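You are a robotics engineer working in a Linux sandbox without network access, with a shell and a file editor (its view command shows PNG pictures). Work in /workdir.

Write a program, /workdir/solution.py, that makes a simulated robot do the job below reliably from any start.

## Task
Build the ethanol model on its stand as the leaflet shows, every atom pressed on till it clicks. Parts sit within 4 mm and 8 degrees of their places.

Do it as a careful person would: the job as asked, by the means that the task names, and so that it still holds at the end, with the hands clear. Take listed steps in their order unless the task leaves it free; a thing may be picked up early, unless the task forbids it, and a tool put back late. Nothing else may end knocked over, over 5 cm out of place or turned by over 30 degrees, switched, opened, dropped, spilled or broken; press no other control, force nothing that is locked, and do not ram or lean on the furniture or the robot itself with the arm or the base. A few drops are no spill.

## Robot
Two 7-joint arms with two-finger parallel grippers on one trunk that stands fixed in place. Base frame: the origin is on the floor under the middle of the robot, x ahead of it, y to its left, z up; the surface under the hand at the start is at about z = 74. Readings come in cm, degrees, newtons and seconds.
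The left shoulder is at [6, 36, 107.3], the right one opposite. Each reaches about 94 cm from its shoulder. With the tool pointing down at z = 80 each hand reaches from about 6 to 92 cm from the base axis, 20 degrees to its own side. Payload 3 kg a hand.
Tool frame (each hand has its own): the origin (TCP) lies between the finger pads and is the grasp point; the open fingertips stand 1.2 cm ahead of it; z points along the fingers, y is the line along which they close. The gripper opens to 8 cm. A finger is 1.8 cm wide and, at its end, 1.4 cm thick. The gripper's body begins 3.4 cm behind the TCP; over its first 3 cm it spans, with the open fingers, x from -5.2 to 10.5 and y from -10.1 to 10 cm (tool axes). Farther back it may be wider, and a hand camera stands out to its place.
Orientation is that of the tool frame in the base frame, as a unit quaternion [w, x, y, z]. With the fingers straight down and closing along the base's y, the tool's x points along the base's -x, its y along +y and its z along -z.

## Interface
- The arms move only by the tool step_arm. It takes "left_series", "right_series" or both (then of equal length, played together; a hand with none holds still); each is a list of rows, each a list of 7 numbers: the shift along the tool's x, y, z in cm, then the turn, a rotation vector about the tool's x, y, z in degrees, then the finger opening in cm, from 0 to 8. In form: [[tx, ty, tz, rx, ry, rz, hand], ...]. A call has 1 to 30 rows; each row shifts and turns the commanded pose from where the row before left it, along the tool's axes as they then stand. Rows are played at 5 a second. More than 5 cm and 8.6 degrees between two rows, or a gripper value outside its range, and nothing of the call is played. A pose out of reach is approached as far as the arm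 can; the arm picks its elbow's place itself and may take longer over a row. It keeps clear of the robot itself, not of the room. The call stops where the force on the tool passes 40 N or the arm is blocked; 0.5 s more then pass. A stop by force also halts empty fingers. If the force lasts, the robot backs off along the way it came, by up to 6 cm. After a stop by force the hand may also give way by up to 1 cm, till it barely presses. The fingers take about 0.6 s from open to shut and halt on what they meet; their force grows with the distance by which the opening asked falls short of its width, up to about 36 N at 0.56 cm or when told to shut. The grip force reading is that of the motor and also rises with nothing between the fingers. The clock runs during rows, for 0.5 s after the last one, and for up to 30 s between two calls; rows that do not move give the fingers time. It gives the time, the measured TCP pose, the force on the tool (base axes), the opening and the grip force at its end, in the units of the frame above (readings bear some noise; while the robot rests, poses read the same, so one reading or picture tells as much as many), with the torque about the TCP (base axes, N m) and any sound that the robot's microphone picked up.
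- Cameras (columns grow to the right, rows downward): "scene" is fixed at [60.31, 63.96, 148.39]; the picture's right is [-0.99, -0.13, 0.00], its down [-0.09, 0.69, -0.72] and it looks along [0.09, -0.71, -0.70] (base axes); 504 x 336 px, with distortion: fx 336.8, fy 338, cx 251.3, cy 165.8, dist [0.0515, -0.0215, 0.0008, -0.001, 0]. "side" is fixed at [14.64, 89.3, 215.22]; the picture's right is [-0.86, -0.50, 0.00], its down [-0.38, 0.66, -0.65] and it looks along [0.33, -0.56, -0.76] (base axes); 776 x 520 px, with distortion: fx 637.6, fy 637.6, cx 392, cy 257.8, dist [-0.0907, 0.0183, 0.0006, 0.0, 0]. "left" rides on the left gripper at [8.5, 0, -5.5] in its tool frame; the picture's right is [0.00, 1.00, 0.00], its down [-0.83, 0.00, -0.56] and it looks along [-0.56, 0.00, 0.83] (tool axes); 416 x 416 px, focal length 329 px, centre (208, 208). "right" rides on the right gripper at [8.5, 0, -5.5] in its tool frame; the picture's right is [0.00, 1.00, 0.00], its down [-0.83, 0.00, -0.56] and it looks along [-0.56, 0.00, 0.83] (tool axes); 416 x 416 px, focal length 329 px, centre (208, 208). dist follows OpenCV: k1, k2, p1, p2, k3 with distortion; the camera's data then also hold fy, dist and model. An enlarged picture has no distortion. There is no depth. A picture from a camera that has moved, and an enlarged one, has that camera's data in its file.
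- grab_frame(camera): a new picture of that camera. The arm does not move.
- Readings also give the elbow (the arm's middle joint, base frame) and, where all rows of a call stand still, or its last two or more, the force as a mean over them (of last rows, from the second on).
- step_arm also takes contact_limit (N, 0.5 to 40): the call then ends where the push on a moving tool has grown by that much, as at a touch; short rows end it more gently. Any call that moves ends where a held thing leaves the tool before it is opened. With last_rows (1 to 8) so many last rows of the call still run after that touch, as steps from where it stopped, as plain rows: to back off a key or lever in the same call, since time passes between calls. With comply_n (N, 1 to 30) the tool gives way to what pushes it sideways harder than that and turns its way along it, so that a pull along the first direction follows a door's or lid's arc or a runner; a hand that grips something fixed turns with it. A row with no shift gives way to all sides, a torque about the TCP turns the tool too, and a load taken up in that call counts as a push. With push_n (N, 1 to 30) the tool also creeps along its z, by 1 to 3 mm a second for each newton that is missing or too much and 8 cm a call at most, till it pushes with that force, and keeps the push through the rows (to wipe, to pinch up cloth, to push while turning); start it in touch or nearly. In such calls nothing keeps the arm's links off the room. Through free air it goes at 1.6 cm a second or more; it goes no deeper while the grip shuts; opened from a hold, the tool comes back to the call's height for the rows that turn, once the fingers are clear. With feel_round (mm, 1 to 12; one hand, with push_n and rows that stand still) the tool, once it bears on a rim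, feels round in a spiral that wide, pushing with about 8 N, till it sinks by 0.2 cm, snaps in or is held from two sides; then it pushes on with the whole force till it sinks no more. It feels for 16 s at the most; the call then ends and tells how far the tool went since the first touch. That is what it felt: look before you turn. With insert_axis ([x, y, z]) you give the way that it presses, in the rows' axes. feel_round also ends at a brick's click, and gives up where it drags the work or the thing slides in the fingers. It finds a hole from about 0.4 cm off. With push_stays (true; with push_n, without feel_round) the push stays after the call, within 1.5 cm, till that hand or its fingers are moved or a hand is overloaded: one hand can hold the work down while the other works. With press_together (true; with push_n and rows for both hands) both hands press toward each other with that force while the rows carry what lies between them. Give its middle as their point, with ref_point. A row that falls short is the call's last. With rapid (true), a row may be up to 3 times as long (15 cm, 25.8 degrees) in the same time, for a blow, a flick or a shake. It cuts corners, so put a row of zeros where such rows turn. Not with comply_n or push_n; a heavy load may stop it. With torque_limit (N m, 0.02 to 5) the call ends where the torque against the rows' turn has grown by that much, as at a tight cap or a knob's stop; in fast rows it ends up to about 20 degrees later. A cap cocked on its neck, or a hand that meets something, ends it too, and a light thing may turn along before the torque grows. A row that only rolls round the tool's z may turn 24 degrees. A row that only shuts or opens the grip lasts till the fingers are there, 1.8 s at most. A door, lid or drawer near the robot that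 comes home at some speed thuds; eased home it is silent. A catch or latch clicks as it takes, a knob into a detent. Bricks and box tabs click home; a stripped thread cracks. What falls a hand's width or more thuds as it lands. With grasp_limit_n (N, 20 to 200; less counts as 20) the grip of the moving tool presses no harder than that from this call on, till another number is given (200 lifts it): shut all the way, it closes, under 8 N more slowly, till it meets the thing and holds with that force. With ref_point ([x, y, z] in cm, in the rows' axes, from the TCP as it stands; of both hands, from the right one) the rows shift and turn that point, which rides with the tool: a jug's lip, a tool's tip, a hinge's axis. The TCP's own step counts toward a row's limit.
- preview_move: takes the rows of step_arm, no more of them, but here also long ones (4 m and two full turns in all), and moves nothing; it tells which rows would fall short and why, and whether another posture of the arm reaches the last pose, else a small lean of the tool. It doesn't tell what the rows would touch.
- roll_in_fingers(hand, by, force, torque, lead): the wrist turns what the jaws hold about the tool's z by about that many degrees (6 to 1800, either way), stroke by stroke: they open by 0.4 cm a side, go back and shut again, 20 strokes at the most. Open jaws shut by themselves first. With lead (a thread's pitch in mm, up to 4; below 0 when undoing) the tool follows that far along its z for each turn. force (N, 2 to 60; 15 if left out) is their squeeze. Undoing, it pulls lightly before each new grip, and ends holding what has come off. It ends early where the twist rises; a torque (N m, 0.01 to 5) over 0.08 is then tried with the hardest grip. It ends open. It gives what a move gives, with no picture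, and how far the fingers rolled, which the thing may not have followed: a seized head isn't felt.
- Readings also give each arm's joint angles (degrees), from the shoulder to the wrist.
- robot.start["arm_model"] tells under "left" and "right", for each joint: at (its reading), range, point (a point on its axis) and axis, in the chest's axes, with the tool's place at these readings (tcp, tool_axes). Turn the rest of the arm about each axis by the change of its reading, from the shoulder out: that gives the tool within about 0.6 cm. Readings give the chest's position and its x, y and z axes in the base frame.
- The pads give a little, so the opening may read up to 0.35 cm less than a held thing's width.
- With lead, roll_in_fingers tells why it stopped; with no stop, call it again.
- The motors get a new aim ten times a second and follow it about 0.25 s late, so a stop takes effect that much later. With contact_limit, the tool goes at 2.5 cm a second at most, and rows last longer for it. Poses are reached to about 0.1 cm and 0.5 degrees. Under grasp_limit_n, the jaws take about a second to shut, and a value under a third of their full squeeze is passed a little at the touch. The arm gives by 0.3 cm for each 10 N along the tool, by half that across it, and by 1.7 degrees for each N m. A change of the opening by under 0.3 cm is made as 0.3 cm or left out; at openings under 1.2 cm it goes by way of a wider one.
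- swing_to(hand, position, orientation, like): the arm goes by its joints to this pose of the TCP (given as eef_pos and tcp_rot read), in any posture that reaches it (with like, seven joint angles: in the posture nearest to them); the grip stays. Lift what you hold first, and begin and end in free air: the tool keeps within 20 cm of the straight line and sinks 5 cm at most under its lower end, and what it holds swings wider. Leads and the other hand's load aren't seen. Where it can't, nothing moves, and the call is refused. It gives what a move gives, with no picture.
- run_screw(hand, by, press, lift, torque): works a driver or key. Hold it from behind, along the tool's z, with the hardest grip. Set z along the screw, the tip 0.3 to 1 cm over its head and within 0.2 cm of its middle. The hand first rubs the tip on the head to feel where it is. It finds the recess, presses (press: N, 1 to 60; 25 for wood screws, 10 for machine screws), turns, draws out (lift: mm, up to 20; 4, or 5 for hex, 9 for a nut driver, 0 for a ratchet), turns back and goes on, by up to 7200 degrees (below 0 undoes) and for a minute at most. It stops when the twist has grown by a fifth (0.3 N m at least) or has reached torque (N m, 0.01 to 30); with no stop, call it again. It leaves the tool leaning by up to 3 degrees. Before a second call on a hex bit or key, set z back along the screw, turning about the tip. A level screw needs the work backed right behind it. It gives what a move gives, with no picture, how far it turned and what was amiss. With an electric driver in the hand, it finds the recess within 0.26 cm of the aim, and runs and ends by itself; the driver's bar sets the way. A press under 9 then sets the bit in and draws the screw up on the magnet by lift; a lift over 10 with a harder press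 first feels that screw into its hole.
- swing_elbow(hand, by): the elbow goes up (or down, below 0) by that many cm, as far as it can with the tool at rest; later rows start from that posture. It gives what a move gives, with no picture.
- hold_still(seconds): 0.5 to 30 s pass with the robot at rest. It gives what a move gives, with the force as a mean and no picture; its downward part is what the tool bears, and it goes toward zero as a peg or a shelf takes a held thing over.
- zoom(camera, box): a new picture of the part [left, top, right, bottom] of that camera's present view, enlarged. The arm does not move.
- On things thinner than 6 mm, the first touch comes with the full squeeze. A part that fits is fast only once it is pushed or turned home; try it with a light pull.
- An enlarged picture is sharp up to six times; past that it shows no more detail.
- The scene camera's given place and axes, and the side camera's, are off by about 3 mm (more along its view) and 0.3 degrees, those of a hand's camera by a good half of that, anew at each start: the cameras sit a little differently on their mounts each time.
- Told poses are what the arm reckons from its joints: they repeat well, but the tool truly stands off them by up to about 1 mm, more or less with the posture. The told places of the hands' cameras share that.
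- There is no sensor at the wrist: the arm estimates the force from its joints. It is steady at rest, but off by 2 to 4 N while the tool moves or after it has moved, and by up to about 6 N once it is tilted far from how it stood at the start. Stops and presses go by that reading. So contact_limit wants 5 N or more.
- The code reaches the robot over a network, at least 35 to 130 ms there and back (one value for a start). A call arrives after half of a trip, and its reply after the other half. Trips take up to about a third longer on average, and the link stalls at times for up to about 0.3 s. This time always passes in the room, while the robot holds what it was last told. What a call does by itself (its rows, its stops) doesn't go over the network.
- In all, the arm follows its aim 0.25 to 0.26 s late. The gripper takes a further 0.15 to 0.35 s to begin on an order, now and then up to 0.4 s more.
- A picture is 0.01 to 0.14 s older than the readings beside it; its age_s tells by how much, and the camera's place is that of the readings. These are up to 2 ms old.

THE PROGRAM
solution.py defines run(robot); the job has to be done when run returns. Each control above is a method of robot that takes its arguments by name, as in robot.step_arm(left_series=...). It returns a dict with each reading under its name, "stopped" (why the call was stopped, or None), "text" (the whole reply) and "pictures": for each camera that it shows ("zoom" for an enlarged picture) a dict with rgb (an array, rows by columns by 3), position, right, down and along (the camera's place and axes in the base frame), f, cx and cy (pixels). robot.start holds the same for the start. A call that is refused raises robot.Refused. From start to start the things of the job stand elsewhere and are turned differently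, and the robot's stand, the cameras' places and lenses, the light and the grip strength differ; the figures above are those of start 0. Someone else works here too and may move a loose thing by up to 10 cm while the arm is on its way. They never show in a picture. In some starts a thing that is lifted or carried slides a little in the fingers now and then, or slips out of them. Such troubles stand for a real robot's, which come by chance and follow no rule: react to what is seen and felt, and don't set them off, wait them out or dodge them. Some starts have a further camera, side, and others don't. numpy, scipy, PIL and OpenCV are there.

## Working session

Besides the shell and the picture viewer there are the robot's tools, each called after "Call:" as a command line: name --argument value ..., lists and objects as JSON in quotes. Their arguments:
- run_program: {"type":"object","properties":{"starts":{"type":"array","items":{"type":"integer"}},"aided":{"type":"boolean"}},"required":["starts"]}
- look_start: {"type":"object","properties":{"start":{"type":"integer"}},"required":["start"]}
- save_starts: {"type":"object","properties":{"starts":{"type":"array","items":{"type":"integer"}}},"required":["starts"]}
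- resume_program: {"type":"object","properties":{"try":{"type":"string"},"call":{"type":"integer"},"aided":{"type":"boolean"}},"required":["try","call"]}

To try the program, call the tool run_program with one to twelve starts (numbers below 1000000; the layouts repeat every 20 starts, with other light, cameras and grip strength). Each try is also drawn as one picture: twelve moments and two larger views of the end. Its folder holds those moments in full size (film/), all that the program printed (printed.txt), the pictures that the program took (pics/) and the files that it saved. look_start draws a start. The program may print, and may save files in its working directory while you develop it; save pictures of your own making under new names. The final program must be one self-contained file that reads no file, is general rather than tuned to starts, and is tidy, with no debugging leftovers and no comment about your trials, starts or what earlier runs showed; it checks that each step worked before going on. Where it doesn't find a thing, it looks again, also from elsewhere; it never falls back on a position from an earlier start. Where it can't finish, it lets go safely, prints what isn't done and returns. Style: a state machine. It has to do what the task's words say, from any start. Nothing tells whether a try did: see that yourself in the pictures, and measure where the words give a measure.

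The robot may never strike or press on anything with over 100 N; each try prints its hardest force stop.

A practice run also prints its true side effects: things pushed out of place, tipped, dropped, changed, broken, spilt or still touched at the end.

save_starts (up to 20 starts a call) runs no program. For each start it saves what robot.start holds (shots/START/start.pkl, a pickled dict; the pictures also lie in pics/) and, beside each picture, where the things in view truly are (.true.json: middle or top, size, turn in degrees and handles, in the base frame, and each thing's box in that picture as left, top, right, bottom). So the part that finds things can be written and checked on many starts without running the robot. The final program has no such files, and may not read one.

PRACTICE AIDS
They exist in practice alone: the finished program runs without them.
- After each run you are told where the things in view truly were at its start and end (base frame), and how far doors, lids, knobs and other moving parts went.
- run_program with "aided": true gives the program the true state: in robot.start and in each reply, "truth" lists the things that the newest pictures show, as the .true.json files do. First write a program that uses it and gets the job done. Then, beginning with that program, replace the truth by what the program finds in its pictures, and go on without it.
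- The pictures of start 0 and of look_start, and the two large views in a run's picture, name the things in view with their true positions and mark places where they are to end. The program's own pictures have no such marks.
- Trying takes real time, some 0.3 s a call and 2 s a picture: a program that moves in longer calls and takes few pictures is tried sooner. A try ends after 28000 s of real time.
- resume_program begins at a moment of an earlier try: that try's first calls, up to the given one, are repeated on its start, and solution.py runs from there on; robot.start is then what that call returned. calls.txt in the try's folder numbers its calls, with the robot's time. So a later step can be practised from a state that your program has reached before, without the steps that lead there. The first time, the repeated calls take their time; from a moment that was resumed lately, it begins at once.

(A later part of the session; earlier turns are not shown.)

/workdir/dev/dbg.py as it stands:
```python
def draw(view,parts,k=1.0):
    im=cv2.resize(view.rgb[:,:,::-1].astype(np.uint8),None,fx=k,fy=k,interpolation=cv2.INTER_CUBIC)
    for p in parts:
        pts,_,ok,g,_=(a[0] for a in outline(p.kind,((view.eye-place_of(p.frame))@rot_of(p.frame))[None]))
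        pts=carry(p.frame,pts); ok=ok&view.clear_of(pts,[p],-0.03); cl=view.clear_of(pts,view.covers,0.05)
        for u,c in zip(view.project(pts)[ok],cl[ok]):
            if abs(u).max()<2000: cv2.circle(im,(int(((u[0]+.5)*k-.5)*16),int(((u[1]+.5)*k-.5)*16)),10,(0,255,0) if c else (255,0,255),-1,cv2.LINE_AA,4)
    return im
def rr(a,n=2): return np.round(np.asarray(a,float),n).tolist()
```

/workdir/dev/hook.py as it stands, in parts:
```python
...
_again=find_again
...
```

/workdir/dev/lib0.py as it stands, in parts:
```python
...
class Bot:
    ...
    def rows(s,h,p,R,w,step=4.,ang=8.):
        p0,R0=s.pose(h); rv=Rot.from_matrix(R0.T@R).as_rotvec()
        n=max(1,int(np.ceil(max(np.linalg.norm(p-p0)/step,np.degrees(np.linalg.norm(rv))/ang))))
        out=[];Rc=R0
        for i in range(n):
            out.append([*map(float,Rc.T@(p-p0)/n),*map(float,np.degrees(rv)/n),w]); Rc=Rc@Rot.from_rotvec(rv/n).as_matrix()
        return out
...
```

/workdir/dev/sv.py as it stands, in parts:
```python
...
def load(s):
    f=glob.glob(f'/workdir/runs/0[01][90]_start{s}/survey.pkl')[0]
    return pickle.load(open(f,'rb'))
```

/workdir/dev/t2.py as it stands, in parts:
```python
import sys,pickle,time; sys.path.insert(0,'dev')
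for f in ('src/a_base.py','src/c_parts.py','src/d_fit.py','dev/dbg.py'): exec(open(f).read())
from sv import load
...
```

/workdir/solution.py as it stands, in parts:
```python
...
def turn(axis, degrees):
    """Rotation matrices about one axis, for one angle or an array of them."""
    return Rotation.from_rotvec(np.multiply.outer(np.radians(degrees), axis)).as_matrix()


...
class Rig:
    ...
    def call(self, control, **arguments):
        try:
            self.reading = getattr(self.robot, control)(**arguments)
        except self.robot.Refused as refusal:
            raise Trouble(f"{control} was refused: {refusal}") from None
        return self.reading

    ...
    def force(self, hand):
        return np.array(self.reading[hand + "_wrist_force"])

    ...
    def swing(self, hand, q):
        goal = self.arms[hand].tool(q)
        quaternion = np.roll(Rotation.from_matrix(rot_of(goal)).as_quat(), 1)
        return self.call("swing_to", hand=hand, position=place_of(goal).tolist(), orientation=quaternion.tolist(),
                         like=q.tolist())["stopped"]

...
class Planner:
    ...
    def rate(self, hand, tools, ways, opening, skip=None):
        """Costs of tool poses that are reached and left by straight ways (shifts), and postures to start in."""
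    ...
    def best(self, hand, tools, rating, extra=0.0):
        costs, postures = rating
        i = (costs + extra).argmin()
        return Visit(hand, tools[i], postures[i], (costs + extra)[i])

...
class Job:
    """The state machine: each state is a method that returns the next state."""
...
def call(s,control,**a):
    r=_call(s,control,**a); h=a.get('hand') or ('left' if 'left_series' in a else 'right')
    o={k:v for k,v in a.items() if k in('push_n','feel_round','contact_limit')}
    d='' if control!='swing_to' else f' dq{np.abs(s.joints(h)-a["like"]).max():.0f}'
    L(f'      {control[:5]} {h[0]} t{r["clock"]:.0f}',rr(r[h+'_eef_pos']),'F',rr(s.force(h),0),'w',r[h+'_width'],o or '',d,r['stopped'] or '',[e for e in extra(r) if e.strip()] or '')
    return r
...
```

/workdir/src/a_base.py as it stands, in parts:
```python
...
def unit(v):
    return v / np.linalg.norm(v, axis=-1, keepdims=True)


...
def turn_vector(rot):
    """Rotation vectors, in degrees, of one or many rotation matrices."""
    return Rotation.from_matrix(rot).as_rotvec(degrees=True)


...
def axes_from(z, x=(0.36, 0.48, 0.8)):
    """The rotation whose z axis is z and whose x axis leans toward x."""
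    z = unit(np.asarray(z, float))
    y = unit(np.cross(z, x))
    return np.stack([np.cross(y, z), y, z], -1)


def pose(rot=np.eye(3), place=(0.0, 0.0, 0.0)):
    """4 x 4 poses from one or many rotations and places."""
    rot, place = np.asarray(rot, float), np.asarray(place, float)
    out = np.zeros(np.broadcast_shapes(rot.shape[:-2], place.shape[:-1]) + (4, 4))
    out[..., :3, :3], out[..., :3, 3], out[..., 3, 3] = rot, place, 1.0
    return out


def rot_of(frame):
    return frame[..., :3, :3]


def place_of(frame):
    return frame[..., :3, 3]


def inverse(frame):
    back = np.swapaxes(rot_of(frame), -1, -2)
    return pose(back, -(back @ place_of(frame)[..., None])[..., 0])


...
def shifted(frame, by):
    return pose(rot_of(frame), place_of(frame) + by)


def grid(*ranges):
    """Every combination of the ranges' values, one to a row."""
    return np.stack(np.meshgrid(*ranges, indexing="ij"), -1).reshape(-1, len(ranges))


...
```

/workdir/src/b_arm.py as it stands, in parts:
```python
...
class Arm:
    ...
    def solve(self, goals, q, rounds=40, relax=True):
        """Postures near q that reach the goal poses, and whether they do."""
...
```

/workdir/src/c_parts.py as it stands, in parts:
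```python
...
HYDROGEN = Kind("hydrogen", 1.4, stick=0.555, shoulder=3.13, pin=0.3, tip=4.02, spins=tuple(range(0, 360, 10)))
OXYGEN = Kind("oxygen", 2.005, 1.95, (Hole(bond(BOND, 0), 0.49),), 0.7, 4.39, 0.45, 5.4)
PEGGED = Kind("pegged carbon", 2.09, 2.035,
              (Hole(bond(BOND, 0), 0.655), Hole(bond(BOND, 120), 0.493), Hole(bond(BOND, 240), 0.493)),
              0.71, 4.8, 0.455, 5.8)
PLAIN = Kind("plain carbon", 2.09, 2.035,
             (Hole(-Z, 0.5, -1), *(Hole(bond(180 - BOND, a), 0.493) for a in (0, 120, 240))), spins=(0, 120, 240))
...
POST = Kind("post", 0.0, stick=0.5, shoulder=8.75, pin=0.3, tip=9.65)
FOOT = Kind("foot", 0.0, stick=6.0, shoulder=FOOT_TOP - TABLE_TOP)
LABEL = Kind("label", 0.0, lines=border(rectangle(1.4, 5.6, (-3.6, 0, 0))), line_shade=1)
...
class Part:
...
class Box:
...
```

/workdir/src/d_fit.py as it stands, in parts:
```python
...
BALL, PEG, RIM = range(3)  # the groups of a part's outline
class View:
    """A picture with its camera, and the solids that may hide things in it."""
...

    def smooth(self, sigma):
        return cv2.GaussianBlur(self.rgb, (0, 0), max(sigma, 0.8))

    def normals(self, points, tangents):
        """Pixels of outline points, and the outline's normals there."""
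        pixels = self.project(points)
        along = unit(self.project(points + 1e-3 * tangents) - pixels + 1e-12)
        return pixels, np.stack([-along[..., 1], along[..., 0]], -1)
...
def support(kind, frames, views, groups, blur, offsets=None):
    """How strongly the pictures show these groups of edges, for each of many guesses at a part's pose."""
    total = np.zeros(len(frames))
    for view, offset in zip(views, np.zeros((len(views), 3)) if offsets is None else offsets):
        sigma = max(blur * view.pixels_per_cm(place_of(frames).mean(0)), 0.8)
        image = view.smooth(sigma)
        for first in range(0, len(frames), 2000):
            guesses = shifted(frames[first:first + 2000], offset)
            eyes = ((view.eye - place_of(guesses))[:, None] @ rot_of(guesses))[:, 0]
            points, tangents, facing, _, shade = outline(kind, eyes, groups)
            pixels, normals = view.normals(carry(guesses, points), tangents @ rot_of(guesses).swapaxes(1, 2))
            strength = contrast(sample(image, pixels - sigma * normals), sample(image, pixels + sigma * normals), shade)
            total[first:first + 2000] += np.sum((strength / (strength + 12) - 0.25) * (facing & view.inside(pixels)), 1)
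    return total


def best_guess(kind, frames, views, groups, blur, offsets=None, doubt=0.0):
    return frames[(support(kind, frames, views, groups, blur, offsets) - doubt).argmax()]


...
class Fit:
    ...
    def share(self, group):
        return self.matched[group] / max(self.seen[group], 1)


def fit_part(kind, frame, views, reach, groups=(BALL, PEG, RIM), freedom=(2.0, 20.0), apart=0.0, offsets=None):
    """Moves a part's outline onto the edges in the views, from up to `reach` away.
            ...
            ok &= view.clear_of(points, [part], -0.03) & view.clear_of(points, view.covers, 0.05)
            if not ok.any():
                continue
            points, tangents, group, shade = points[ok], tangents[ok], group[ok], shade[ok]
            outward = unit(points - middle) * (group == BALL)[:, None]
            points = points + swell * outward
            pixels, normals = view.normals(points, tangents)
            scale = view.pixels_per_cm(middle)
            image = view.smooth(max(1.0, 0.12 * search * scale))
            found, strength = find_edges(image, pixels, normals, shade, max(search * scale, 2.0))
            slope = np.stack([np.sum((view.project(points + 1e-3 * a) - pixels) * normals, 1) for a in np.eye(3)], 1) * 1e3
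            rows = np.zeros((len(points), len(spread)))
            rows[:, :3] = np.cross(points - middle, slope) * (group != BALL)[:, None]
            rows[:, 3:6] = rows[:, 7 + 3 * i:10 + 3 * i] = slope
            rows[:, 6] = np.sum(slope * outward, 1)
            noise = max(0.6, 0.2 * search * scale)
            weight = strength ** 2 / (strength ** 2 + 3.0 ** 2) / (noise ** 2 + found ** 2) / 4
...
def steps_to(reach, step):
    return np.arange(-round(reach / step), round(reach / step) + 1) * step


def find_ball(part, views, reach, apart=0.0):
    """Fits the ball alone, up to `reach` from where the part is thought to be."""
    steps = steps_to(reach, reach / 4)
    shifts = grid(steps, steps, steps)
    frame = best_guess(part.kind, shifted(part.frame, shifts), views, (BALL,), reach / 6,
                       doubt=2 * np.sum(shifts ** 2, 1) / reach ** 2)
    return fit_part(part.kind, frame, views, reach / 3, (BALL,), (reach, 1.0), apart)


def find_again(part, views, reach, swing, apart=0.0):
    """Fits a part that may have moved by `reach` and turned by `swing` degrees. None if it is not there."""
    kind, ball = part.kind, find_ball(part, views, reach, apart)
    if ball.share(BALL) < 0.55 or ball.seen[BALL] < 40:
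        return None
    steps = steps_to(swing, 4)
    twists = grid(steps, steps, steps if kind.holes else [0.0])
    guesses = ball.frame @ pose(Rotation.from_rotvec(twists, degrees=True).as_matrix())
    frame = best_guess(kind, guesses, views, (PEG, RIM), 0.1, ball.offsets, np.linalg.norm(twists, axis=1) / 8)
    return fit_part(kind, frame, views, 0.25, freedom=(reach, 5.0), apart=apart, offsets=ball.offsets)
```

```bash
cd /workdir && ls runs runs/011_start4 | head -80 && cut -c1-220 runs/011_start4/log.txt | sed -n 14,110p
```

```text
runs:
002_start1
003_start1
004_start0
004_start14
005_start2
006_start2
007_start4
008_start4
009_start0
009_start1
009_start2
009_start3
009_start4
009_start5
009_start6
009_start7
009_start8
009_start9
010_start10
010_start11
010_start12
010_start13
010_start14
010_start15
010_start16
010_start17
010_start18
010_start19
011_start4

runs/011_start4:
calls.txt
f001_atom.jpg
f001_atom.pkl
f002_atom.jpg
f002_atom.pkl
f003_atom.jpg
f003_atom.pkl
f004_atom.jpg
f004_atom.pkl
f005_atom.jpg
f005_atom.pkl
f006_atom.jpg
f006_atom.pkl
f007_atom.jpg
f007_atom.pkl
f008_atom.jpg
f008_atom.pkl
f009_atom.jpg
f009_atom.pkl
f010_holes.jpg
f010_holes.pkl
f011_again.jpg
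f011_again.pkl
f012_again.jpg
f012_again.pkl
f013_again.jpg
f013_again.pkl
f014_again.jpg
f014_again.pkl
f015_again.jpg
f015_again.pkl
f016_base.jpg
f016_base.pkl
f017_again.jpg
f017_again.pkl
f018_base.jpg
f018_base.pkl
f019_again.jpg
f019_again.pkl
f020_base.jpg
f020_base.pkl
f021_again.jpg
f021_again.pkl
f022_base.jpg
f022_base.pkl
f023_again.jpg
f023_again.pkl
f024_again.jpg
    atom#8 hyd [46.9, 14.8, 76.4] ('hyd', [46.9, 14.7, 76.4], 8.0, 1.0) [120, 64, 0]/[120, 66, 0]
    atom#9 hyd [56.4, 16.1, 76.4] ('hyd', [56.0, 15.9, 76.4], 8.0, 0.0) [120, 65, 0]/[120, 66, 0]
choose step1 t5 real29
    holes#10 pla x [0.9, -0.44, 0.03] z [0.03, -0.01, -1.0] doubt 0 [228, 0, 68]/[240, 0, 90]
    plan right 2.0 pos[0.0, -0.0, 0.35] pitch10.0 slant-10.0 roll-1.8 [11.0, 19.0, 0.0, 130.0, -4.0, 43.0, -139.0]
fetch step1 t5 real51
      step_ r t33 [31.94, -29.43, 121.92] F [-0.0, 0.0, 1.0] w 5.29    
      swing r t36 [48.14, -27.37, 106.75] F [-2.0, 0.0, 1.0] w 5.29   dq2  
      swing r t38 [54.38, -27.34, 83.49] F [-1.0, 1.0, 2.0] w 5.29   dq1  
    again#11 pla ([53.15, -27.83, 77.98], 'd', [-0.06, 0.05, 0.21], 'turn', [-1.6, -2.3, 0.3]) [119, 0, 42]/[120, 0, 60]
      step_ r t41 [53.54, -27.68, 79.55] F [-1.0, 1.0, 3.0] w 5.29 {'contact_limit': 8}   
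      step_ r t42 [53.41, -27.68, 79.53] F [-0.0, 1.0, 3.0] w 5.29 {'contact_limit': 8}   
      step_ r t42 [53.47, -27.66, 79.64] F [2.0, 0.0, 3.0] w 5.29 {'contact_limit': 8}   
    again#12 pla ([53.17, -27.85, 78.01], 'd', [0.02, -0.02, 0.03], 'turn', [-0.2, 0.1, -0.0]) [235, 0, 91]/[240, 0, 120]
      step_ r t44 [53.26, -27.87, 78.36] F [-0.0, 1.0, 2.0] w 5.29 {'contact_limit': 8}   
      step_ r t45 [53.33, -27.76, 78.36] F [-2.0, 0.0, 2.0] w 5.29 {'contact_limit': 8}   
      step_ r t46 [53.21, -27.87, 78.36] F [-2.0, 1.0, 2.0] w 5.29 {'contact_limit': 8}   
      step_ r t48 [53.18, -27.83, 78.35] F [-0.0, 1.0, 2.0] w 4.12    
      step_ r t50 [53.16, -27.93, 83.87] F [-1.0, 2.0, 1.0] w 4.12    
    again#13 pla ([53.2, -28.03, 83.55], 'd', [0.06, -0.04, 0.01], 'turn', [3.6, 0.1, 1.0]) [93, 0, 30]/[94, 0, 30]
    held pos[0.12, 0.01, 0.31] pitch8.1 slant-12.1 roll-0.8
bring step1 t50 real84
      swing r t52 [54.36, -8.97, 91.48] F [-0.0, 0.0, 1.0] w 4.12   dq2  
      swing r t54 [53.83, -7.87, 89.57] F [0.0, 2.0, 2.0] w 4.12   dq2  
    again#14 pla ([53.27, -7.78, 88.73], 'd', [-0.58, 0.2, -0.52], 'turn', [4.0, 3.5, 0.1]) [78, 0, 20]/[112, 0, 30]
    held pos[-0.4, 0.01, 0.93] pitch11.8 slant-16.0 roll-1.4
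    visit 1.2 [30.0, 22.0, 0.0, 114.0, 1.0, 59.0, -120.0]
align step1 t54 real89
      step_ r t55 [54.44, -7.97, 88.63] F [-2.0, 2.0, 1.0] w 4.12 {'contact_limit': 8}   
      step_ r t56 [54.55, -8.03, 88.74] F [-0.0, 2.0, 1.0] w 4.12 {'contact_limit': 8}   
      step_ r t56 [54.46, -7.95, 88.74] F [-1.0, 1.0, 2.0] w 4.12 {'contact_limit': 8}   
    again#15 pla ([53.89, -7.95, 88.01], 'd', [0.06, -0.06, 0.06], 'turn', [-20.1, -16.3, 20.0]) [61, 0, 20]/[103, 0, 30]
    held pos[-0.34, 0.06, 0.86] pitch-8.0 slant0.8 roll19.5
    base#16 [53.95, -7.91, 75.19] d [0.09, 0.03, -0.06] turn [0.0, -0.0, -0.0] [0, 51, 0]/[0, 52, 0]
      step_ r t58 [54.09, -7.87, 88.7] F [0.0, 1.0, 1.0] w 4.12 {'contact_limit': 8}   
      step_ r t59 [54.18, -7.93, 88.68] F [-1.0, 1.0, 1.0] w 4.12 {'contact_limit': 8}   
      step_ r t60 [54.19, -7.93, 88.8] F [-2.0, -1.0, 2.0] w 4.12 {'contact_limit': 8}   
    again#17 pla ([54.37, -7.99, 88.5], 'd', [0.4, -0.06, 0.6], 'turn', [-16.3, -5.8, 9.4]) [89, 0, 14]/[90, 0, 25]
    held pos[0.15, 0.03, 0.32] pitch-20.2 slant13.1 roll25.8
    base#18 [53.96, -7.92, 75.18] d [0.01, -0.02, -0.01] turn [0.0, -0.0, 0.0] [0, 42, 0]/[0, 42, 0]
      step_ r t62 [53.69, -7.96, 88.11] F [0.0, 1.0, -1.0] w 4.12 {'contact_limit': 8}   
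    again#19 pla ([53.96, -7.96, 87.87], 'd', [0.02, -0.03, 0.01], 'turn', [-16.4, 10.8, 12.2]) [87, 0, 14]/[88, 0, 30]
    held pos[0.17, 0.06, 0.31] pitch-21.6 slant32.6 roll31.4
    base#20 [53.99, -7.93, 75.18] d [0.04, -0.0, 0.0] turn [-0.0, 0.0, 0.0] [0, 28, 0]/[0, 28, 0]
      step_ r t64 [53.74, -7.94, 88.07] F [0.0, 2.0, 1.0] w 4.12 {'contact_limit': 8}   
      step_ r t64 [53.78, -8.19, 88.02] F [0.0, 2.0, -0.0] w 4.12 {'contact_limit': 8}   
      step_ r t65 [53.76, -8.05, 88.0] F [-0.0, 1.0, 0.0] w 4.12 {'contact_limit': 8}   
    again#21 pla ([54.02, -7.87, 87.79], 'd', [0.01, 0.04, 0.01], 'turn', [0.3, -0.7, -0.0]) [92, 0, 18]/[92, 0, 30]
    held pos[0.19, 0.02, 0.33] pitch-22.0 slant31.9 roll31.6
    base#22 [54.0, -7.88, 75.19] d [0.01, 0.05, 0.01] turn [0.0, -0.0, -0.0] [0, 33, 0]/[0, 33, 0]
      step_ r t66 [53.72, -8.05, 87.63] F [-0.0, 2.0, 0.0] w 4.12 {'contact_limit': 8}   
      step_ r t67 [53.76, -8.06, 87.5] F [1.0, 2.0, 0.0] w 4.12 {'contact_limit': 8}   
      step_ r t68 [53.75, -8.06, 87.5] F [1.0, 2.0, 0.0] w 4.12 {'contact_limit': 8}   
    seat [53.74, -8.05, 86.15] in [-0.0, -0.0, -1.0]
press step1 t68 real119
      step_ r t69 [53.71, -8.09, 87.21] F [2.0, 0.0, 2.0] w 4.12 {'contact_limit': 6}  stopped in row 6 (right hand): the force on the tool changed by as much as was asked; the commanded pose now lies on the row's line, 
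      step_ r t70 [53.71, -8.06, 89.13] F [1.0, 4.0, 0.0] w 4.12    
    again#23 pla ([53.97, -7.93, 88.98], 'd', [-0.0, -0.04, 0.06], 'turn', [1.4, 4.6, 7.1]) [91, 0, 31]/[92, 0, 60]
    held pos[0.2, 0.02, 0.25] pitch-17.0 slant34.3 roll38.3
align step1 t70 real124
  TROUBLE the atom cannot be pressed on as it now sits in the fingers
recover step1 t70 real124
      step_ r t73 [53.8, -7.87, 89.52] F [1.0, -0.0, 1.0] w 4.12    
lay_down step1 t73 real128
      swing r t79 [59.8, -4.46, 89.67] F [-1.0, 2.0, 1.0] w 4.12   dq1  
      swing r t80 [67.76, -1.82, 81.93] F [1.0, 2.0, 2.0] w 4.12   dq1  
    again#24 pla ([67.52, -1.47, 81.22], 'd', [-0.33, 0.47, -0.42], 'turn', [-0.2, -6.2, -8.0]) [60, 0, 15]/[103, 0, 30]
    held pos[-0.27, 0.03, 0.78] pitch-22.2 slant30.0 roll31.3
      step_ r t84 [67.76, -1.79, 77.42] F [1.0, 1.0, 2.0] w 4.12 {'contact_limit': 8}   
      step_ r t84 [67.76, -1.78, 77.52] F [1.0, 1.0, 1.0] w 4.12 {'contact_limit': 8}   
      step_ r t85 [67.78, -1.88, 77.53] F [-2.0, 1.0, 0.0] w 4.12 {'contact_limit': 8}   
      step_ r t88 [67.79, -1.87, 76.74] F [-2.0, 0.0, 1.0] w 4.12 {'contact_limit': 5}   
      step_ r t89 [67.79, -1.87, 76.74] F [-2.0, -0.0, 1.0] w 5.31    
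      step_ r t90 [68.01, -2.64, 80.43] F [-0.0, 2.0, 1.0] w 5.31    
    visit 3.4 [26.0, 45.0, 2.0, 90.0, 16.0, 44.0, -113.0]
survey step1 t90 real156
      swing r t92 [56.08, -14.65, 110.93] F [0.0, 1.0, 3.0] w 5.31   dq2  
      swing r t95 [31.68, -28.31, 121.9] F [-1.0, 2.0, 0.0] w 5.31   dq0  
      step_ r t96 [31.69, -28.3, 121.91] F [-0.0, 2.0, 1.0] w 8.0    
    atom#25 peg [66.4, -2.9, 77.0] ('pla', [68.2, -1.4, 75.8], 0.0, -90.0) [208, 0, 0]/[240, 0, 0]
choose step1 t96 real169
    holes#26 pla x [0.57, -0.82, 0.02] z [0.02, -0.02, -1.0] doubt 0 [210, 0, 54]/[240, 0, 90]
    plan right 1.8 pos[-0.0, -0.0, 0.35] pitch20.0 slant0.0 roll0.0 [22.0, 50.0, 2.0, 81.0, 21.0, 54.0, -114.0]
fetch step1 t96 real185
      step_ r t114 [31.69, -28.3, 121.91] F [-0.0, 2.0, 1.0] w 5.29    
      swing r t116 [56.4, -14.62, 112.28] F [-1.0, 2.0, 3.0] w 5.29   dq0  
      swing r t118 [69.26, -2.94, 81.31] F [-0.0, 1.0, 3.0] w 5.29   dq0  
    again#27 pla ([68.21, -1.45, 76.0], 'd', [-0.0, -0.06, 0.28], 'turn', [1.2, -1.5, 0.0]) [118, 0, 39]/[120, 0, 60]
      step_ r t121 [68.56, -1.81, 77.47] F [-0.0, 1.0, 1.0] w 5.29 {'contact_limit': 8}   
      step_ r t122 [68.47, -1.94, 77.58] F [1.0, 2.0, 1.0] w 5.29 {'contact_limit': 8}   
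      step_ r t122 [68.52, -1.86, 77.57] F [0.0, 1.0, -0.0] w 5.29 {'contact_limit': 8}   
    again#28 pla ([68.25, -1.51, 76.06], 'd', [0.04, -0.07, 0.06], 'turn', [-0.5, 0.5, -0.2]) [235, 0, 71]/[240, 0, 90]
      step_ r t124 [68.27, -1.64, 76.4] F [-1.0, 1.0, 1.0] w 5.29 {'contact_limit': 8}   
      step_ r t125 [68.29, -1.66, 76.42] F [-1.0, 1.0, 1.0] w 5.29 {'contact_limit': 8}   
      step_ r t126 [68.35, -1.58, 76.33] F [1.0, 0.0, 0.0] w 5.29 {'contact_limit': 8}   
      step_ r t128 [68.35, -1.58, 76.32] F [1.0, 0.0, 0.0] w 4.09    
      step_ r t129 [68.35, -1.6, 81.81] F [0.0, -0.0, 1.0] w 4.09    
```

```bash
cd /workdir && ls runs/011_start4/*.pkl | wc -l; cat > dev/ld.py <<'EOF'
import sys,glob,pickle
exec(''.join(open(f).read() for f in sorted(glob.glob('/workdir/src/[a-z]_*.py'))))
exec(open('/workdir/dev/dbg.py').read())
KINDS={k.name:k for k in (HYDROGEN,OXYGEN,PEGGED,PLAIN,POST,FOOT,LABEL)}
def ld(path):
    name,st,args=pickle.load(open(glob.glob(path)[0],'rb')); views=[]
    for d in st:
        v=View.__new__(View); v.__dict__.update(d); v.rgb=v.rgb.astype(np.float32)
        v.covers=[Part(KINDS[c[0]],c[1]) if isinstance(c[0],str) else Box(*c) for c in d['covers']]; views.append(v)
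    return KINDS[name],views,args
def mont(ims,out,n=4,size=416):
    ims=[cv2.resize(i,(size,size)) for i in ims]
    while len(ims)%n: ims.append(0*ims[0])
    cv2.imwrite(out,np.vstack([np.hstack(ims[i:i+n]) for i in range(0,len(ims),n)]))
def bright(v): return (255*(v.rgb[:,:,::-1]/255)**0.55).astype(np.uint8)
EOF
cat > /tmp/a.py <<'EOF'
exec(open('/workdir/dev/ld.py').read())
ims=[]
for n in (13,14,15,17,19,23,24,29):
    k,vs,a=ld(f'/workdir/runs/011_start4/f{n:03d}_*.pkl'); ims.append(bright(vs[-1])); print(n,vs[-1].rgb.shape,vs[-1].focal)
mont(ims,'/tmp/m.png')
EOF
python3 /tmp/a.py
```

```text
71
13 (416, 416, 3) 695.8
14 (416, 416, 3) 691.6
15 (416, 416, 3) 750.4
17 (416, 416, 3) 743.5
19 (416, 416, 3) 691.2
23 (416, 416, 3) 689.8
24 (416, 416, 3) 685.0
29 (416, 416, 3) 695.8
```

View /tmp/m.png

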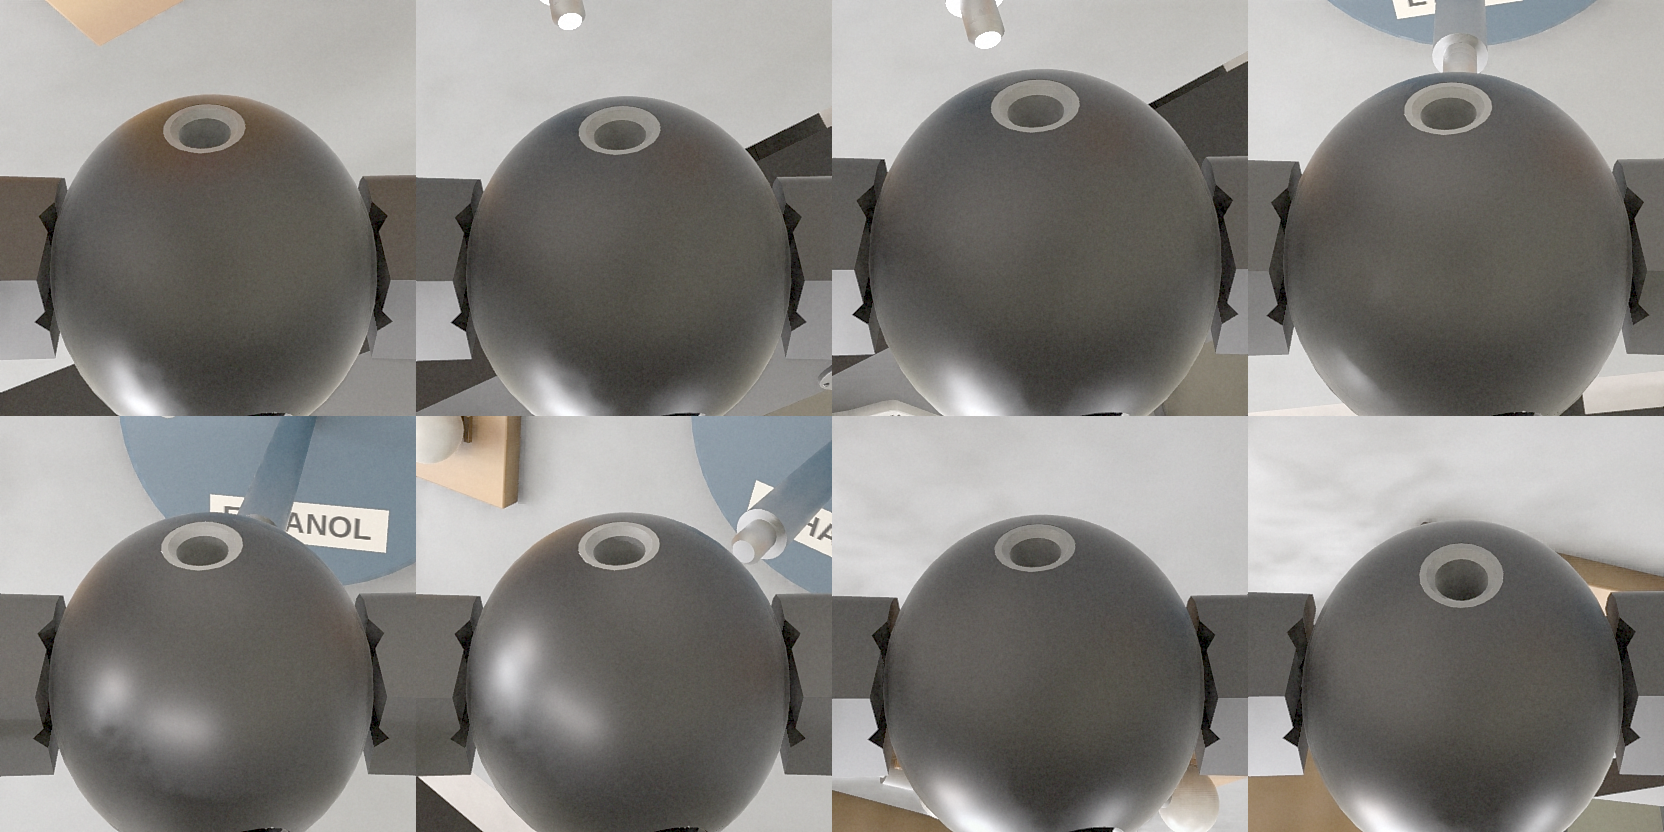

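```bash
cd /workdir && cp -r src /tmp/src_v1 && python3 - <<'EOF'
import re
p='src/d_fit.py'; s=open(p).read()
s=s.replace('''    def smooth(self, sigma):
        return cv2.GaussianBlur(self.rgb, (0, 0), max(sigma, 0.8))
''','''    def smooth(self, sigma):
        return cv2.GaussianBlur(self.rgb, (0, 0), max(sigma, 0.8))

    def steps(self, sigma):
        """The picture with its colour steps of about this width kept, and its soft shading taken out."""
        return 1.5 * (self.smooth(sigma) - self.smooth(4 * sigma))
''')
s=s.replace("        image = view.smooth(sigma)\n","        image = view.steps(sigma)\n")
s=s.replace("image = view.smooth(max(1.0, 0.12 * search * scale))","image = view.steps(max(1.0, 0.1 * search * scale))")
i=s.index('def find_ball')
s=s[:i]+'''def find_ball(part, views, reach, apart=0.0):
    """Fits the ball alone, up to `reach` from where the part is thought to be."""
    middle, places = place_of(part.frame), []
    normal, pull = np.eye(3) / reach ** 2, middle / reach ** 2
    for view in views:
        step, axes = max(0.06, reach / 16), axes_from(middle - view.eye)
        deep = max(step * np.linalg.norm(middle - view.eye) / part.kind.radius, 0.25)
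        shifts = grid(steps_to(reach, step), steps_to(reach, step), steps_to(reach, deep)) @ axes.T
        places.append(place_of(best_guess(part.kind, shifted(part.frame, shifts), [view], (BALL,), 0.6 * step,
                                          doubt=3 * np.sum(shifts ** 2, 1) / reach ** 2)))
        weight = axes @ np.diag(np.array([0.1, 0.1, deep]) ** -2) @ axes.T
        normal, pull = normal + weight, pull + weight @ places[-1]
    middle = np.linalg.solve(normal, pull)
    sights = unit(np.array(places) - [view.eye for view in views])
    places = places + sights * np.sum((middle - places) * sights, 1, keepdims=True)
    return fit_part(part.kind, pose(rot_of(part.frame), places[-1]), views, 0.12, (BALL,), (reach, 1.0), apart,
                    places - places[-1])


def find_again(part, views, reach, swing, apart=0.0):
    """Fits a part that may have moved by `reach` and turned by `swing` degrees. None if it is not there."""
    kind, ball = part.kind, find_ball(part, views, reach, apart)
    if ball.share(BALL) < 0.55 or ball.seen[BALL] < 40:
        return None

    def twisted(frame, twists, group):
        guesses = frame @ pose(Rotation.from_rotvec(twists, degrees=True).as_matrix())
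        return best_guess(kind, guesses, views, (group,), 0.04, ball.offsets, np.linalg.norm(twists, axis=1) / 6)

    eye = (views[-1].eye - place_of(ball.frame)) @ rot_of(ball.frame)
    lead = Z if kind.stick else max((hole.axis for hole in kind.holes if hole.shade > 0), key=eye.dot)
    steps = steps_to(swing, 1.0 if kind.stick else 1.5)
    frame = twisted(ball.frame, grid(steps, steps, [0.0]) @ axes_from(lead).T, PEG if kind.stick else RIM)
    if kind.stick and kind.holes:
        frame = twisted(frame, np.outer(steps, Z), RIM)
    return fit_part(kind, frame, views, 0.12, freedom=(reach, 3.0), apart=apart, offsets=ball.offsets)
'''
open(p,'w').write(s)
EOF
cat > dev/t_again.py <<'EOF'
exec(open('/workdir/dev/ld.py').read())
import time
run=sys.argv[1]; ims=[]
for f in sorted(glob.glob(f'/workdir/runs/{run}*/f*_again.pkl')):
    n=int(f.split('/')[-1][1:4])
    if len(sys.argv)>2 and str(n) not in sys.argv[2:]: continue
    k,vs,(fr,a,kw)=ld(f); t=time.time(); fit=find_again(Part(k,fr),vs,*a,**kw); t=time.time()-t
    tool=vs[-1].covers[0].frame
    if fit is None: print(n,None); ims.append(draw(vs[-1],[Part(k,fr)])); continue
    h=inverse(tool)@fit.frame
    print(n,k.name[:3],a,rr(place_of(h)),'turn',rr(turn_vector(rot_of(fr).T@rot_of(fit.frame)),1),fit.matched.astype(int).tolist(),fit.seen.astype(int).tolist(),f'{t:.1f}s')
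    ims.append(draw(vs[-1],[Part(k,fit.frame)]))
mont(ims[:24],'/tmp/m.png',6,330)
EOF
python3 dev/t_again.py 011
```

```text
11 pla (1.2, 12) [-0.09, 0.02, 5.66] turn [-1.6, -2.2, 0.3] [119, 0, 42] [120, 0, 60] 0.4s
12 pla (0.4, 12) [0.05, 0.02, 1.66] turn [-0.2, 0.1, -0.1] [236, 0, 84] [240, 0, 120] 0.5s
13 pla (0.8, 28) [0.12, 0.01, 0.31] turn [0.1, 0.1, -0.2] [93, 0, 30] [94, 0, 30] 0.4s
14 pla (0.8, 28) [0.16, -0.01, 0.29] turn [0.0, 0.0, -0.0] [91, 0, 30] [92, 0, 30] 0.4s
15 pla (0.8, 28) [0.15, 0.02, 0.32] turn [-0.4, -3.4, 1.2] [91, 0, 30] [92, 0, 30] 0.4s
17 pla (0.8, 28) [0.14, 0.03, 0.33] turn [7.6, 15.3, -21.9] [88, 0, 30] [90, 0, 30] 0.4s
19 pla (0.8, 28) [0.17, 0.06, 0.32] turn [1.6, -4.6, -3.6] [85, 0, 11] [88, 0, 30] 0.4s
21 pla (0.8, 28) [0.19, 0.02, 0.32] turn [4.1, 18.0, -11.9] [90, 0, 11] [92, 0, 30] 0.4s
23 pla (0.8, 28) [0.16, 0.02, 0.29] turn [3.6, 18.7, -9.7] [89, 0, 26] [92, 0, 55] 0.4s
24 pla (0.8, 28) [0.17, -0.02, 0.31] turn [6.4, 12.5, -18.7] [91, 0, 21] [91, 0, 52] 0.4s
27 pla (1.2, 12) [-0.01, 0.02, 5.61] turn [1.2, -1.3, 0.0] [118, 0, 38] [120, 0, 60] 0.4s
28 pla (0.4, 12) [0.08, 0.03, 1.57] turn [-0.2, 0.5, -0.1] [235, 0, 68] [240, 0, 90] 0.5s
29 pla (0.8, 28) [-0.07, -0.01, 0.29] turn [0.1, -0.6, -0.2] [85, 0, 30] [87, 0, 30] 0.4s
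30 pla (0.8, 28) [-0.04, 0.05, 0.33] turn [-1.3, -3.8, 3.9] [81, 0, 30] [86, 0, 30] 0.4s
31 pla (0.8, 28) [-0.07, 0.02, 0.35] turn [-1.3, -3.8, 3.8] [82, 0, 30] [85, 0, 30] 0.4s
35 pla (1.2, 12) [-0.08, 0.08, 5.9] turn [0.0, 0.0, 0.2] [117, 0, 45] [120, 0, 60] 0.4s
36 pla (0.4, 12) [0.03, 0.03, 1.72] turn [0.0, 0.1, 0.1] [232, 0, 83] [240, 0, 120] 0.5s
37 pla (0.8, 28) [-0.05, 0.03, 0.32] turn [0.0, 0.4, -0.1] [87, 0, 30] [88, 0, 30] 0.4s
38 pla (0.8, 28) [-0.04, -0.01, 0.38] turn [0.1, 0.6, -0.2] [84, 0, 30] [86, 0, 30] 0.4s
41 pla (1.2, 12) [0.01, -0.12, 5.76] turn [-1.3, -1.0, 3.9] [120, 0, 54] [120, 0, 60] 0.4s
42 pla (0.4, 12) [0.09, -0.09, 1.55] turn [-0.1, 1.0, 0.1] [225, 0, 80] [240, 0, 90] 0.5s
43 pla (0.8, 28) [-0.1, -0.02, 0.4] turn [0.1, 0.1, -0.3] [89, 0, 30] [89, 0, 30] 0.4s
44 pla (0.8, 28) [-0.08, -0.02, 0.34] turn [-0.1, -0.0, 0.2] [81, 0, 30] [89, 0, 30] 0.4s
45 pla (0.8, 28) [-0.16, 0.02, 0.41] turn [-0.0, 0.1, 0.1] [85, 0, 30] [87, 0, 30] 0.4s
48 pla (1.2, 12) [-0.1, -0.11, 5.53] turn [0.5, -0.3, 0.0] [112, 0, 30] [120, 0, 30] 0.4s
49 pla (0.4, 12) [0.03, -0.0, 1.67] turn [0.3, -0.1, 0.1] [210, 0, 60] [240, 0, 60] 0.5s
50 pla (0.8, 28) [0.11, 0.03, 0.3] turn [0.1, -0.1, -0.1] [88, 0, 30] [90, 0, 30] 0.4s
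51 pla (0.8, 28) [0.18, 0.0, 0.25] turn [-0.1, 0.0, -0.0] [82, 0, 30] [95, 0, 30] 0.4s
52 pla (0.8, 28) [0.17, -0.02, 0.32] turn [0.0, -0.0, 0.0] [91, 0, 30] [91, 0, 30] 0.4s
56 pla (1.2, 12) [0.17, 0.11, 5.51] turn [0.9, -0.5, 0.1] [113, 0, 30] [120, 0, 30] 0.4s
57 pla (0.4, 12) [-0.01, -0.01, 1.68] turn [-0.2, 0.1, -0.1] [230, 0, 60] [240, 0, 60] 0.5s
58 pla (0.8, 28) [-0.06, -0.04, 0.31] turn [-0.1, 0.0, -0.1] [83, 0, 30] [86, 0, 30] 0.4s
59 pla (0.8, 28) [0.02, 0.03, 0.26] turn [-0.1, 0.1, 0.1] [86, 0, 30] [89, 0, 30] 0.4s
60 pla (0.8, 28) [-0.09, 0.01, 0.32] turn [-0.1, 0.0, -0.0] [86, 0, 30] [90, 0, 30] 0.4s
63 pla (1.2, 12) [0.01, -0.06, 5.56] turn [0.6, -0.3, 0.0] [115, 0, 30] [120, 0, 30] 0.4s
64 pla (0.4, 12) [0.03, -0.02, 1.7] turn [0.0, 0.0, 0.0] [223, 0, 60] [240, 0, 60] 0.5s
65 pla (0.8, 28) [0.06, 0.05, 0.39] turn [0.2, -0.0, 0.3] [88, 0, 30] [91, 0, 30] 0.4s
66 pla (0.8, 28) [0.11, 0.0, 0.32] turn [-0.1, 0.1, 0.0] [91, 0, 30] [97, 0, 30] 0.4s
67 pla (0.8, 28) [0.14, -0.01, 0.31] turn [-1.6, 1.3, 0.9] [92, 0, 30] [96, 0, 30] 0.4s
69 pla (0.8, 28) [0.11, -0.01, 0.34] turn [-1.5, 1.1, 0.5] [88, 0, 30] [97, 0, 30] 0.4s
71 pla (0.5, 4) [-0.31, -0.1, 3.41] turn [0.1, -0.1, -0.1] [110, 0, 30] [120, 0, 30] 0.2s
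```

```bash
cd /workdir && sed -n 1,60p runs/011_start4/calls.txt | cut -c1-200 | tail -32; ls runs/011_start4 | grep -v '^f0' ; grep -n "snap" runs/011_start4/log.txt | cut -c1-300 | head; tail -32 runs/011_start4/log.txt | cut -c1-330
```

```text
29 38.2 s zoom
30 40.8 s step_arm
31 41.5 s step_arm
32 42.2 s step_arm
33 42.3 s zoom
34 44.4 s step_arm
35 45.2 s step_arm
36 45.9 s step_arm
37 47.7 s step_arm
38 49.5 s step_arm
39 49.5 s zoom
40 51.9 s swing_to
41 53.5 s swing_to
42 53.5 s zoom
43 54.8 s step_arm
44 55.5 s step_arm
45 56.3 s step_arm
46 56.3 s zoom
47 56.7 s zoom
48 58.5 s step_arm
49 59.2 s step_arm
50 60.0 s step_arm
51 60.0 s zoom
52 60.3 s zoom
53 61.7 s step_arm
54 61.8 s zoom
55 62.1 s zoom
56 63.5 s step_arm
57 64.3 s step_arm
58 65.0 s step_arm
59 65.0 s zoom
60 65.4 s zoom
calls.txt
film
film.png
log.txt
pics
printed.txt
solution.py
346:      step_ r t472 [54.13, -8.0, 86.33] F [-2.0, 0.0, 20.0] w 4.14 {'push_n': 20}   ['heard: snap']
    held pos[-0.01, 0.03, 0.5] pitch41.7 slant-6.1 roll105.9
    visit 0.6 [18.0, 27.0, 2.0, 110.0, 36.0, 70.0, -141.0]
align step1 t458 real751
      step_ r t459 [54.07, -8.16, 88.29] F [0.0, 2.0, 0.0] w 4.14 {'contact_limit': 8}   
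      step_ r t460 [54.21, -8.02, 88.28] F [0.0, 2.0, 1.0] w 4.14 {'contact_limit': 8}   
      step_ r t461 [54.14, -8.11, 88.26] F [1.0, 2.0, 0.0] w 4.14 {'contact_limit': 8}   
    again#67 pla ([53.89, -7.97, 87.89], 'd', [0.06, -0.02, -0.01], 'turn', [2.8, 5.5, -2.0]) [67, 0, 30]/[100, 0, 30]
    held pos[0.04, 0.01, 0.46] pitch42.4 slant0.0 roll109.4
    base#68 [53.96, -7.9, 75.18] d [0.11, 0.04, -0.07] turn [-0.0, 0.0, -0.0] [0, 38, 0]/[0, 46, 0]
      step_ r t462 [54.18, -8.12, 88.13] F [1.0, 0.0, 0.0] w 4.14 {'contact_limit': 8}   
      step_ r t463 [54.21, -8.03, 88.26] F [0.0, 1.0, 1.0] w 4.14 {'contact_limit': 8}   
      step_ r t464 [54.18, -8.03, 88.22] F [2.0, 1.0, 0.0] w 4.14 {'contact_limit': 8}   
    again#69 pla ([54.08, -7.93, 87.89], 'd', [0.12, -0.08, 0.04], 'turn', [-3.0, -1.6, 1.7]) [92, 0, 30]/[98, 0, 30]
    held pos[0.11, -0.01, 0.34] pitch40.1 slant-2.5 roll108.9
    base#70 [53.97, -7.88, 75.2] d [0.0, 0.02, 0.02] turn [-0.0, 0.0, -0.0] [0, 36, 0]/[0, 46, 0]
      step_ r t465 [54.12, -8.03, 87.67] F [-0.0, 0.0, 2.0] w 4.14 {'contact_limit': 8}   
      step_ r t465 [54.0, -7.93, 87.64] F [1.0, 1.0, 1.0] w 4.14 {'contact_limit': 8}   
      step_ r t466 [54.06, -7.98, 87.63] F [2.0, 1.0, 2.0] w 4.14 {'contact_limit': 8}   
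    seat [54.07, -7.96, 86.28] in [-0.0, -0.0, -1.0]
press step1 t466 real768
      step_ r t469 [54.13, -7.92, 86.54] F [-2.0, -0.0, 1.0] w 4.14 {'contact_limit': 6}   
      step_ r t471 [54.13, -7.96, 86.46] F [-1.0, 2.0, 14.0] w 4.14 {'push_n': 14}   
      step_ r t472 [54.13, -8.0, 86.33] F [-2.0, 0.0, 20.0] w 4.14 {'push_n': 20}   ['heard: snap']
release step1 t472 real777
      step_ r t474 [54.12, -8.0, 86.33] F [-0.0, 1.0, 2.0] w 5.33    
      step_ r t475 [55.94, -9.48, 88.44] F [0.0, 2.0, 1.0] w 5.33    
    again#71 pla None 
  TROUBLE the plain carbon did not stay on
give_up step1 t475 real781
      swing r t478 [47.15, -17.95, 111.31] F [2.0, 1.0, 0.0] w 5.33   dq5  
      swing r t480 [31.69, -28.28, 121.88] F [1.0, 4.0, 1.0] w 5.33   dq0  
      step_ r t482 [31.71, -28.26, 121.86] F [1.0, 4.0, 1.0] w 8.0    
```

```bash
cd /workdir && cat > dev/exp4.py <<'EOF'
def run(robot):
    job=Job(robot); rig=job.rig; h='right'
    LOG=open('log.txt','w')
    def L(*a): print(*a,file=LOG,flush=True)
    tool=pose(rot_of(rig.tool(h))@turn(Y,20),(54,-20,98))
    v=job.planner.best(h,tool[None],job.planner.rate(h,tool[None],[],8.0))
    rig.swing(h,v.posture)
    cmd=rig.arms[h].tool(v.posture)
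    def go(rows,**o):
        nonlocal cmd
        for r in rows: cmd=cmd@pose(Rotation.from_rotvec(r[3:6],degrees=True).as_matrix(),r[:3])
        rig.call('step_arm',right_series=[list(map(float,r))+[8.0] for r in rows],**o)
        e=inverse(cmd)@rig.tool(h)
        L(len(rows),rr(rows[0]),o,'err',rr(place_of(e)),rr(turn_vector(rot_of(e))),'F',rr(rig.force(h),1),rig.reading['stopped'] or '')
    z=[0]*6
    e=inverse(cmd)@rig.tool(h); L('swing',rr(place_of(e)),rr(turn_vector(rot_of(e))))
    for i in range(2): go([z])
    go([z]*5)
    for ax in range(3):
        for sg in (1,-1):
            r=list(z); r[ax]=sg*1.0; go([r]*2); go([z]*2)
            r[ax]=sg*0.1
            for i in range(2): go([r])
    for sg in (1,-1,1,-1):
        go([[0,0,sg*1.0,0,0,0]]*2,contact_limit=8)
    for sg in (1,-1,1,-1):
        go([[0,0,sg*0.15,0,0,0]]*12)
    for sg in (1,-1):
        go([[0,0,0,0,0,sg*4]]*2); go([[0,0,0,sg*4,0,0]]*2)
    L(rig.reading['text'])
EOF
(cat src/[a-z]_*.py dev/dbg.py dev/exp4.py) > solution.py
```

```text
(no output)
```

Call:
run_program --starts '[4]'

```text
start 4: the program ran to its end; ended at 46 s after 40 calls; force stops 0; side effects: none; picture: runs/012_start4/film.png
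truly, at the start (base frame, cm): plain carbon atom middle [53.2, -27.8, 78.0], turned -87.0 degrees; pegged carbon atom middle [47.7, -45.6, 75.6], turned -88.0 degrees; oxygen atom middle [62.1, -31.5, 77.0], turned -87.0 degrees; hydrogen atom middle [47.4, 21.0, 76.4], turned -82.0 degrees; hydrogen atom middle [48.3, 14.8, 76.4], turned -82.0 degrees; hydrogen atom middle [49.1, 8.7, 76.4], turned -82.0 degrees; hydrogen atom middle [56.5, 22.3, 76.4], turned -82.0 degrees; hydrogen atom middle [57.4, 16.1, 76.4], turned -82.0 degrees; hydrogen atom middle [58.2, 10.0, 76.4], turned -82.0 degrees; lab balance side door middle [83.5, 44.8, 109.2], slid to 0.0 (shut 0.0, open 10.8); 20 g calibration weight middle [58.0, 50.0, 91.6], turned -90.0 degrees; large atom board middle [58.9, -31.7, 75.5], turned -87.0 degrees; weight tray middle [58.0, 52.0, 90.7], turned -90.0 degrees; 50 g calibration weight middle [58.0, 53.2, 92.0], turned -90.0 degrees; lab balance middle [81.0, 55.0, 105.5], turned -90.0 degrees; hydrogen atom board middle [52.9, 15.5, 75.2], turned -82.0 degrees
truly, at the end (base frame, cm): plain carbon atom middle [53.2, -27.8, 78.0], turned -87.0 degrees; pegged carbon atom middle [47.7, -45.6, 75.6], turned -88.0 degrees; oxygen atom middle [62.1, -31.5, 77.0], turned -87.0 degrees; hydrogen atom middle [47.4, 21.0, 76.4], turned -82.0 degrees; hydrogen atom middle [48.3, 14.8, 76.4], turned -82.0 degrees; hydrogen atom middle [49.1, 8.7, 76.4], turned -82.0 degrees; hydrogen atom middle [56.5, 22.3, 76.4], turned -82.0 degrees; hydrogen atom middle [57.4, 16.1, 76.4], turned -82.0 degrees; hydrogen atom middle [58.2, 10.0, 76.4], turned -82.0 degrees; large atom board middle [58.9, -31.7, 75.5], turned -87.0 degrees; lab balance side door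 middle [83.5, 44.8, 109.2], slid to 0.0 (shut 0.0, open 10.8); 20 g calibration weight middle [58.0, 50.0, 91.6], turned -90.0 degrees; weight tray middle [58.0, 52.0, 90.7], turned -90.0 degrees; 50 g calibration weight middle [58.0, 53.2, 92.0], turned -90.0 degrees; lab balance middle [81.0, 55.0, 105.5], turned -90.0 degrees; hydrogen atom board middle [52.9, 15.5, 75.2], turned -82.0 degrees
truly, parts that move: lab balance side door slides from 0 (shut) to 108 (open) mm: 0 at the start, 0 to 0 on the way, 0 at the end
```

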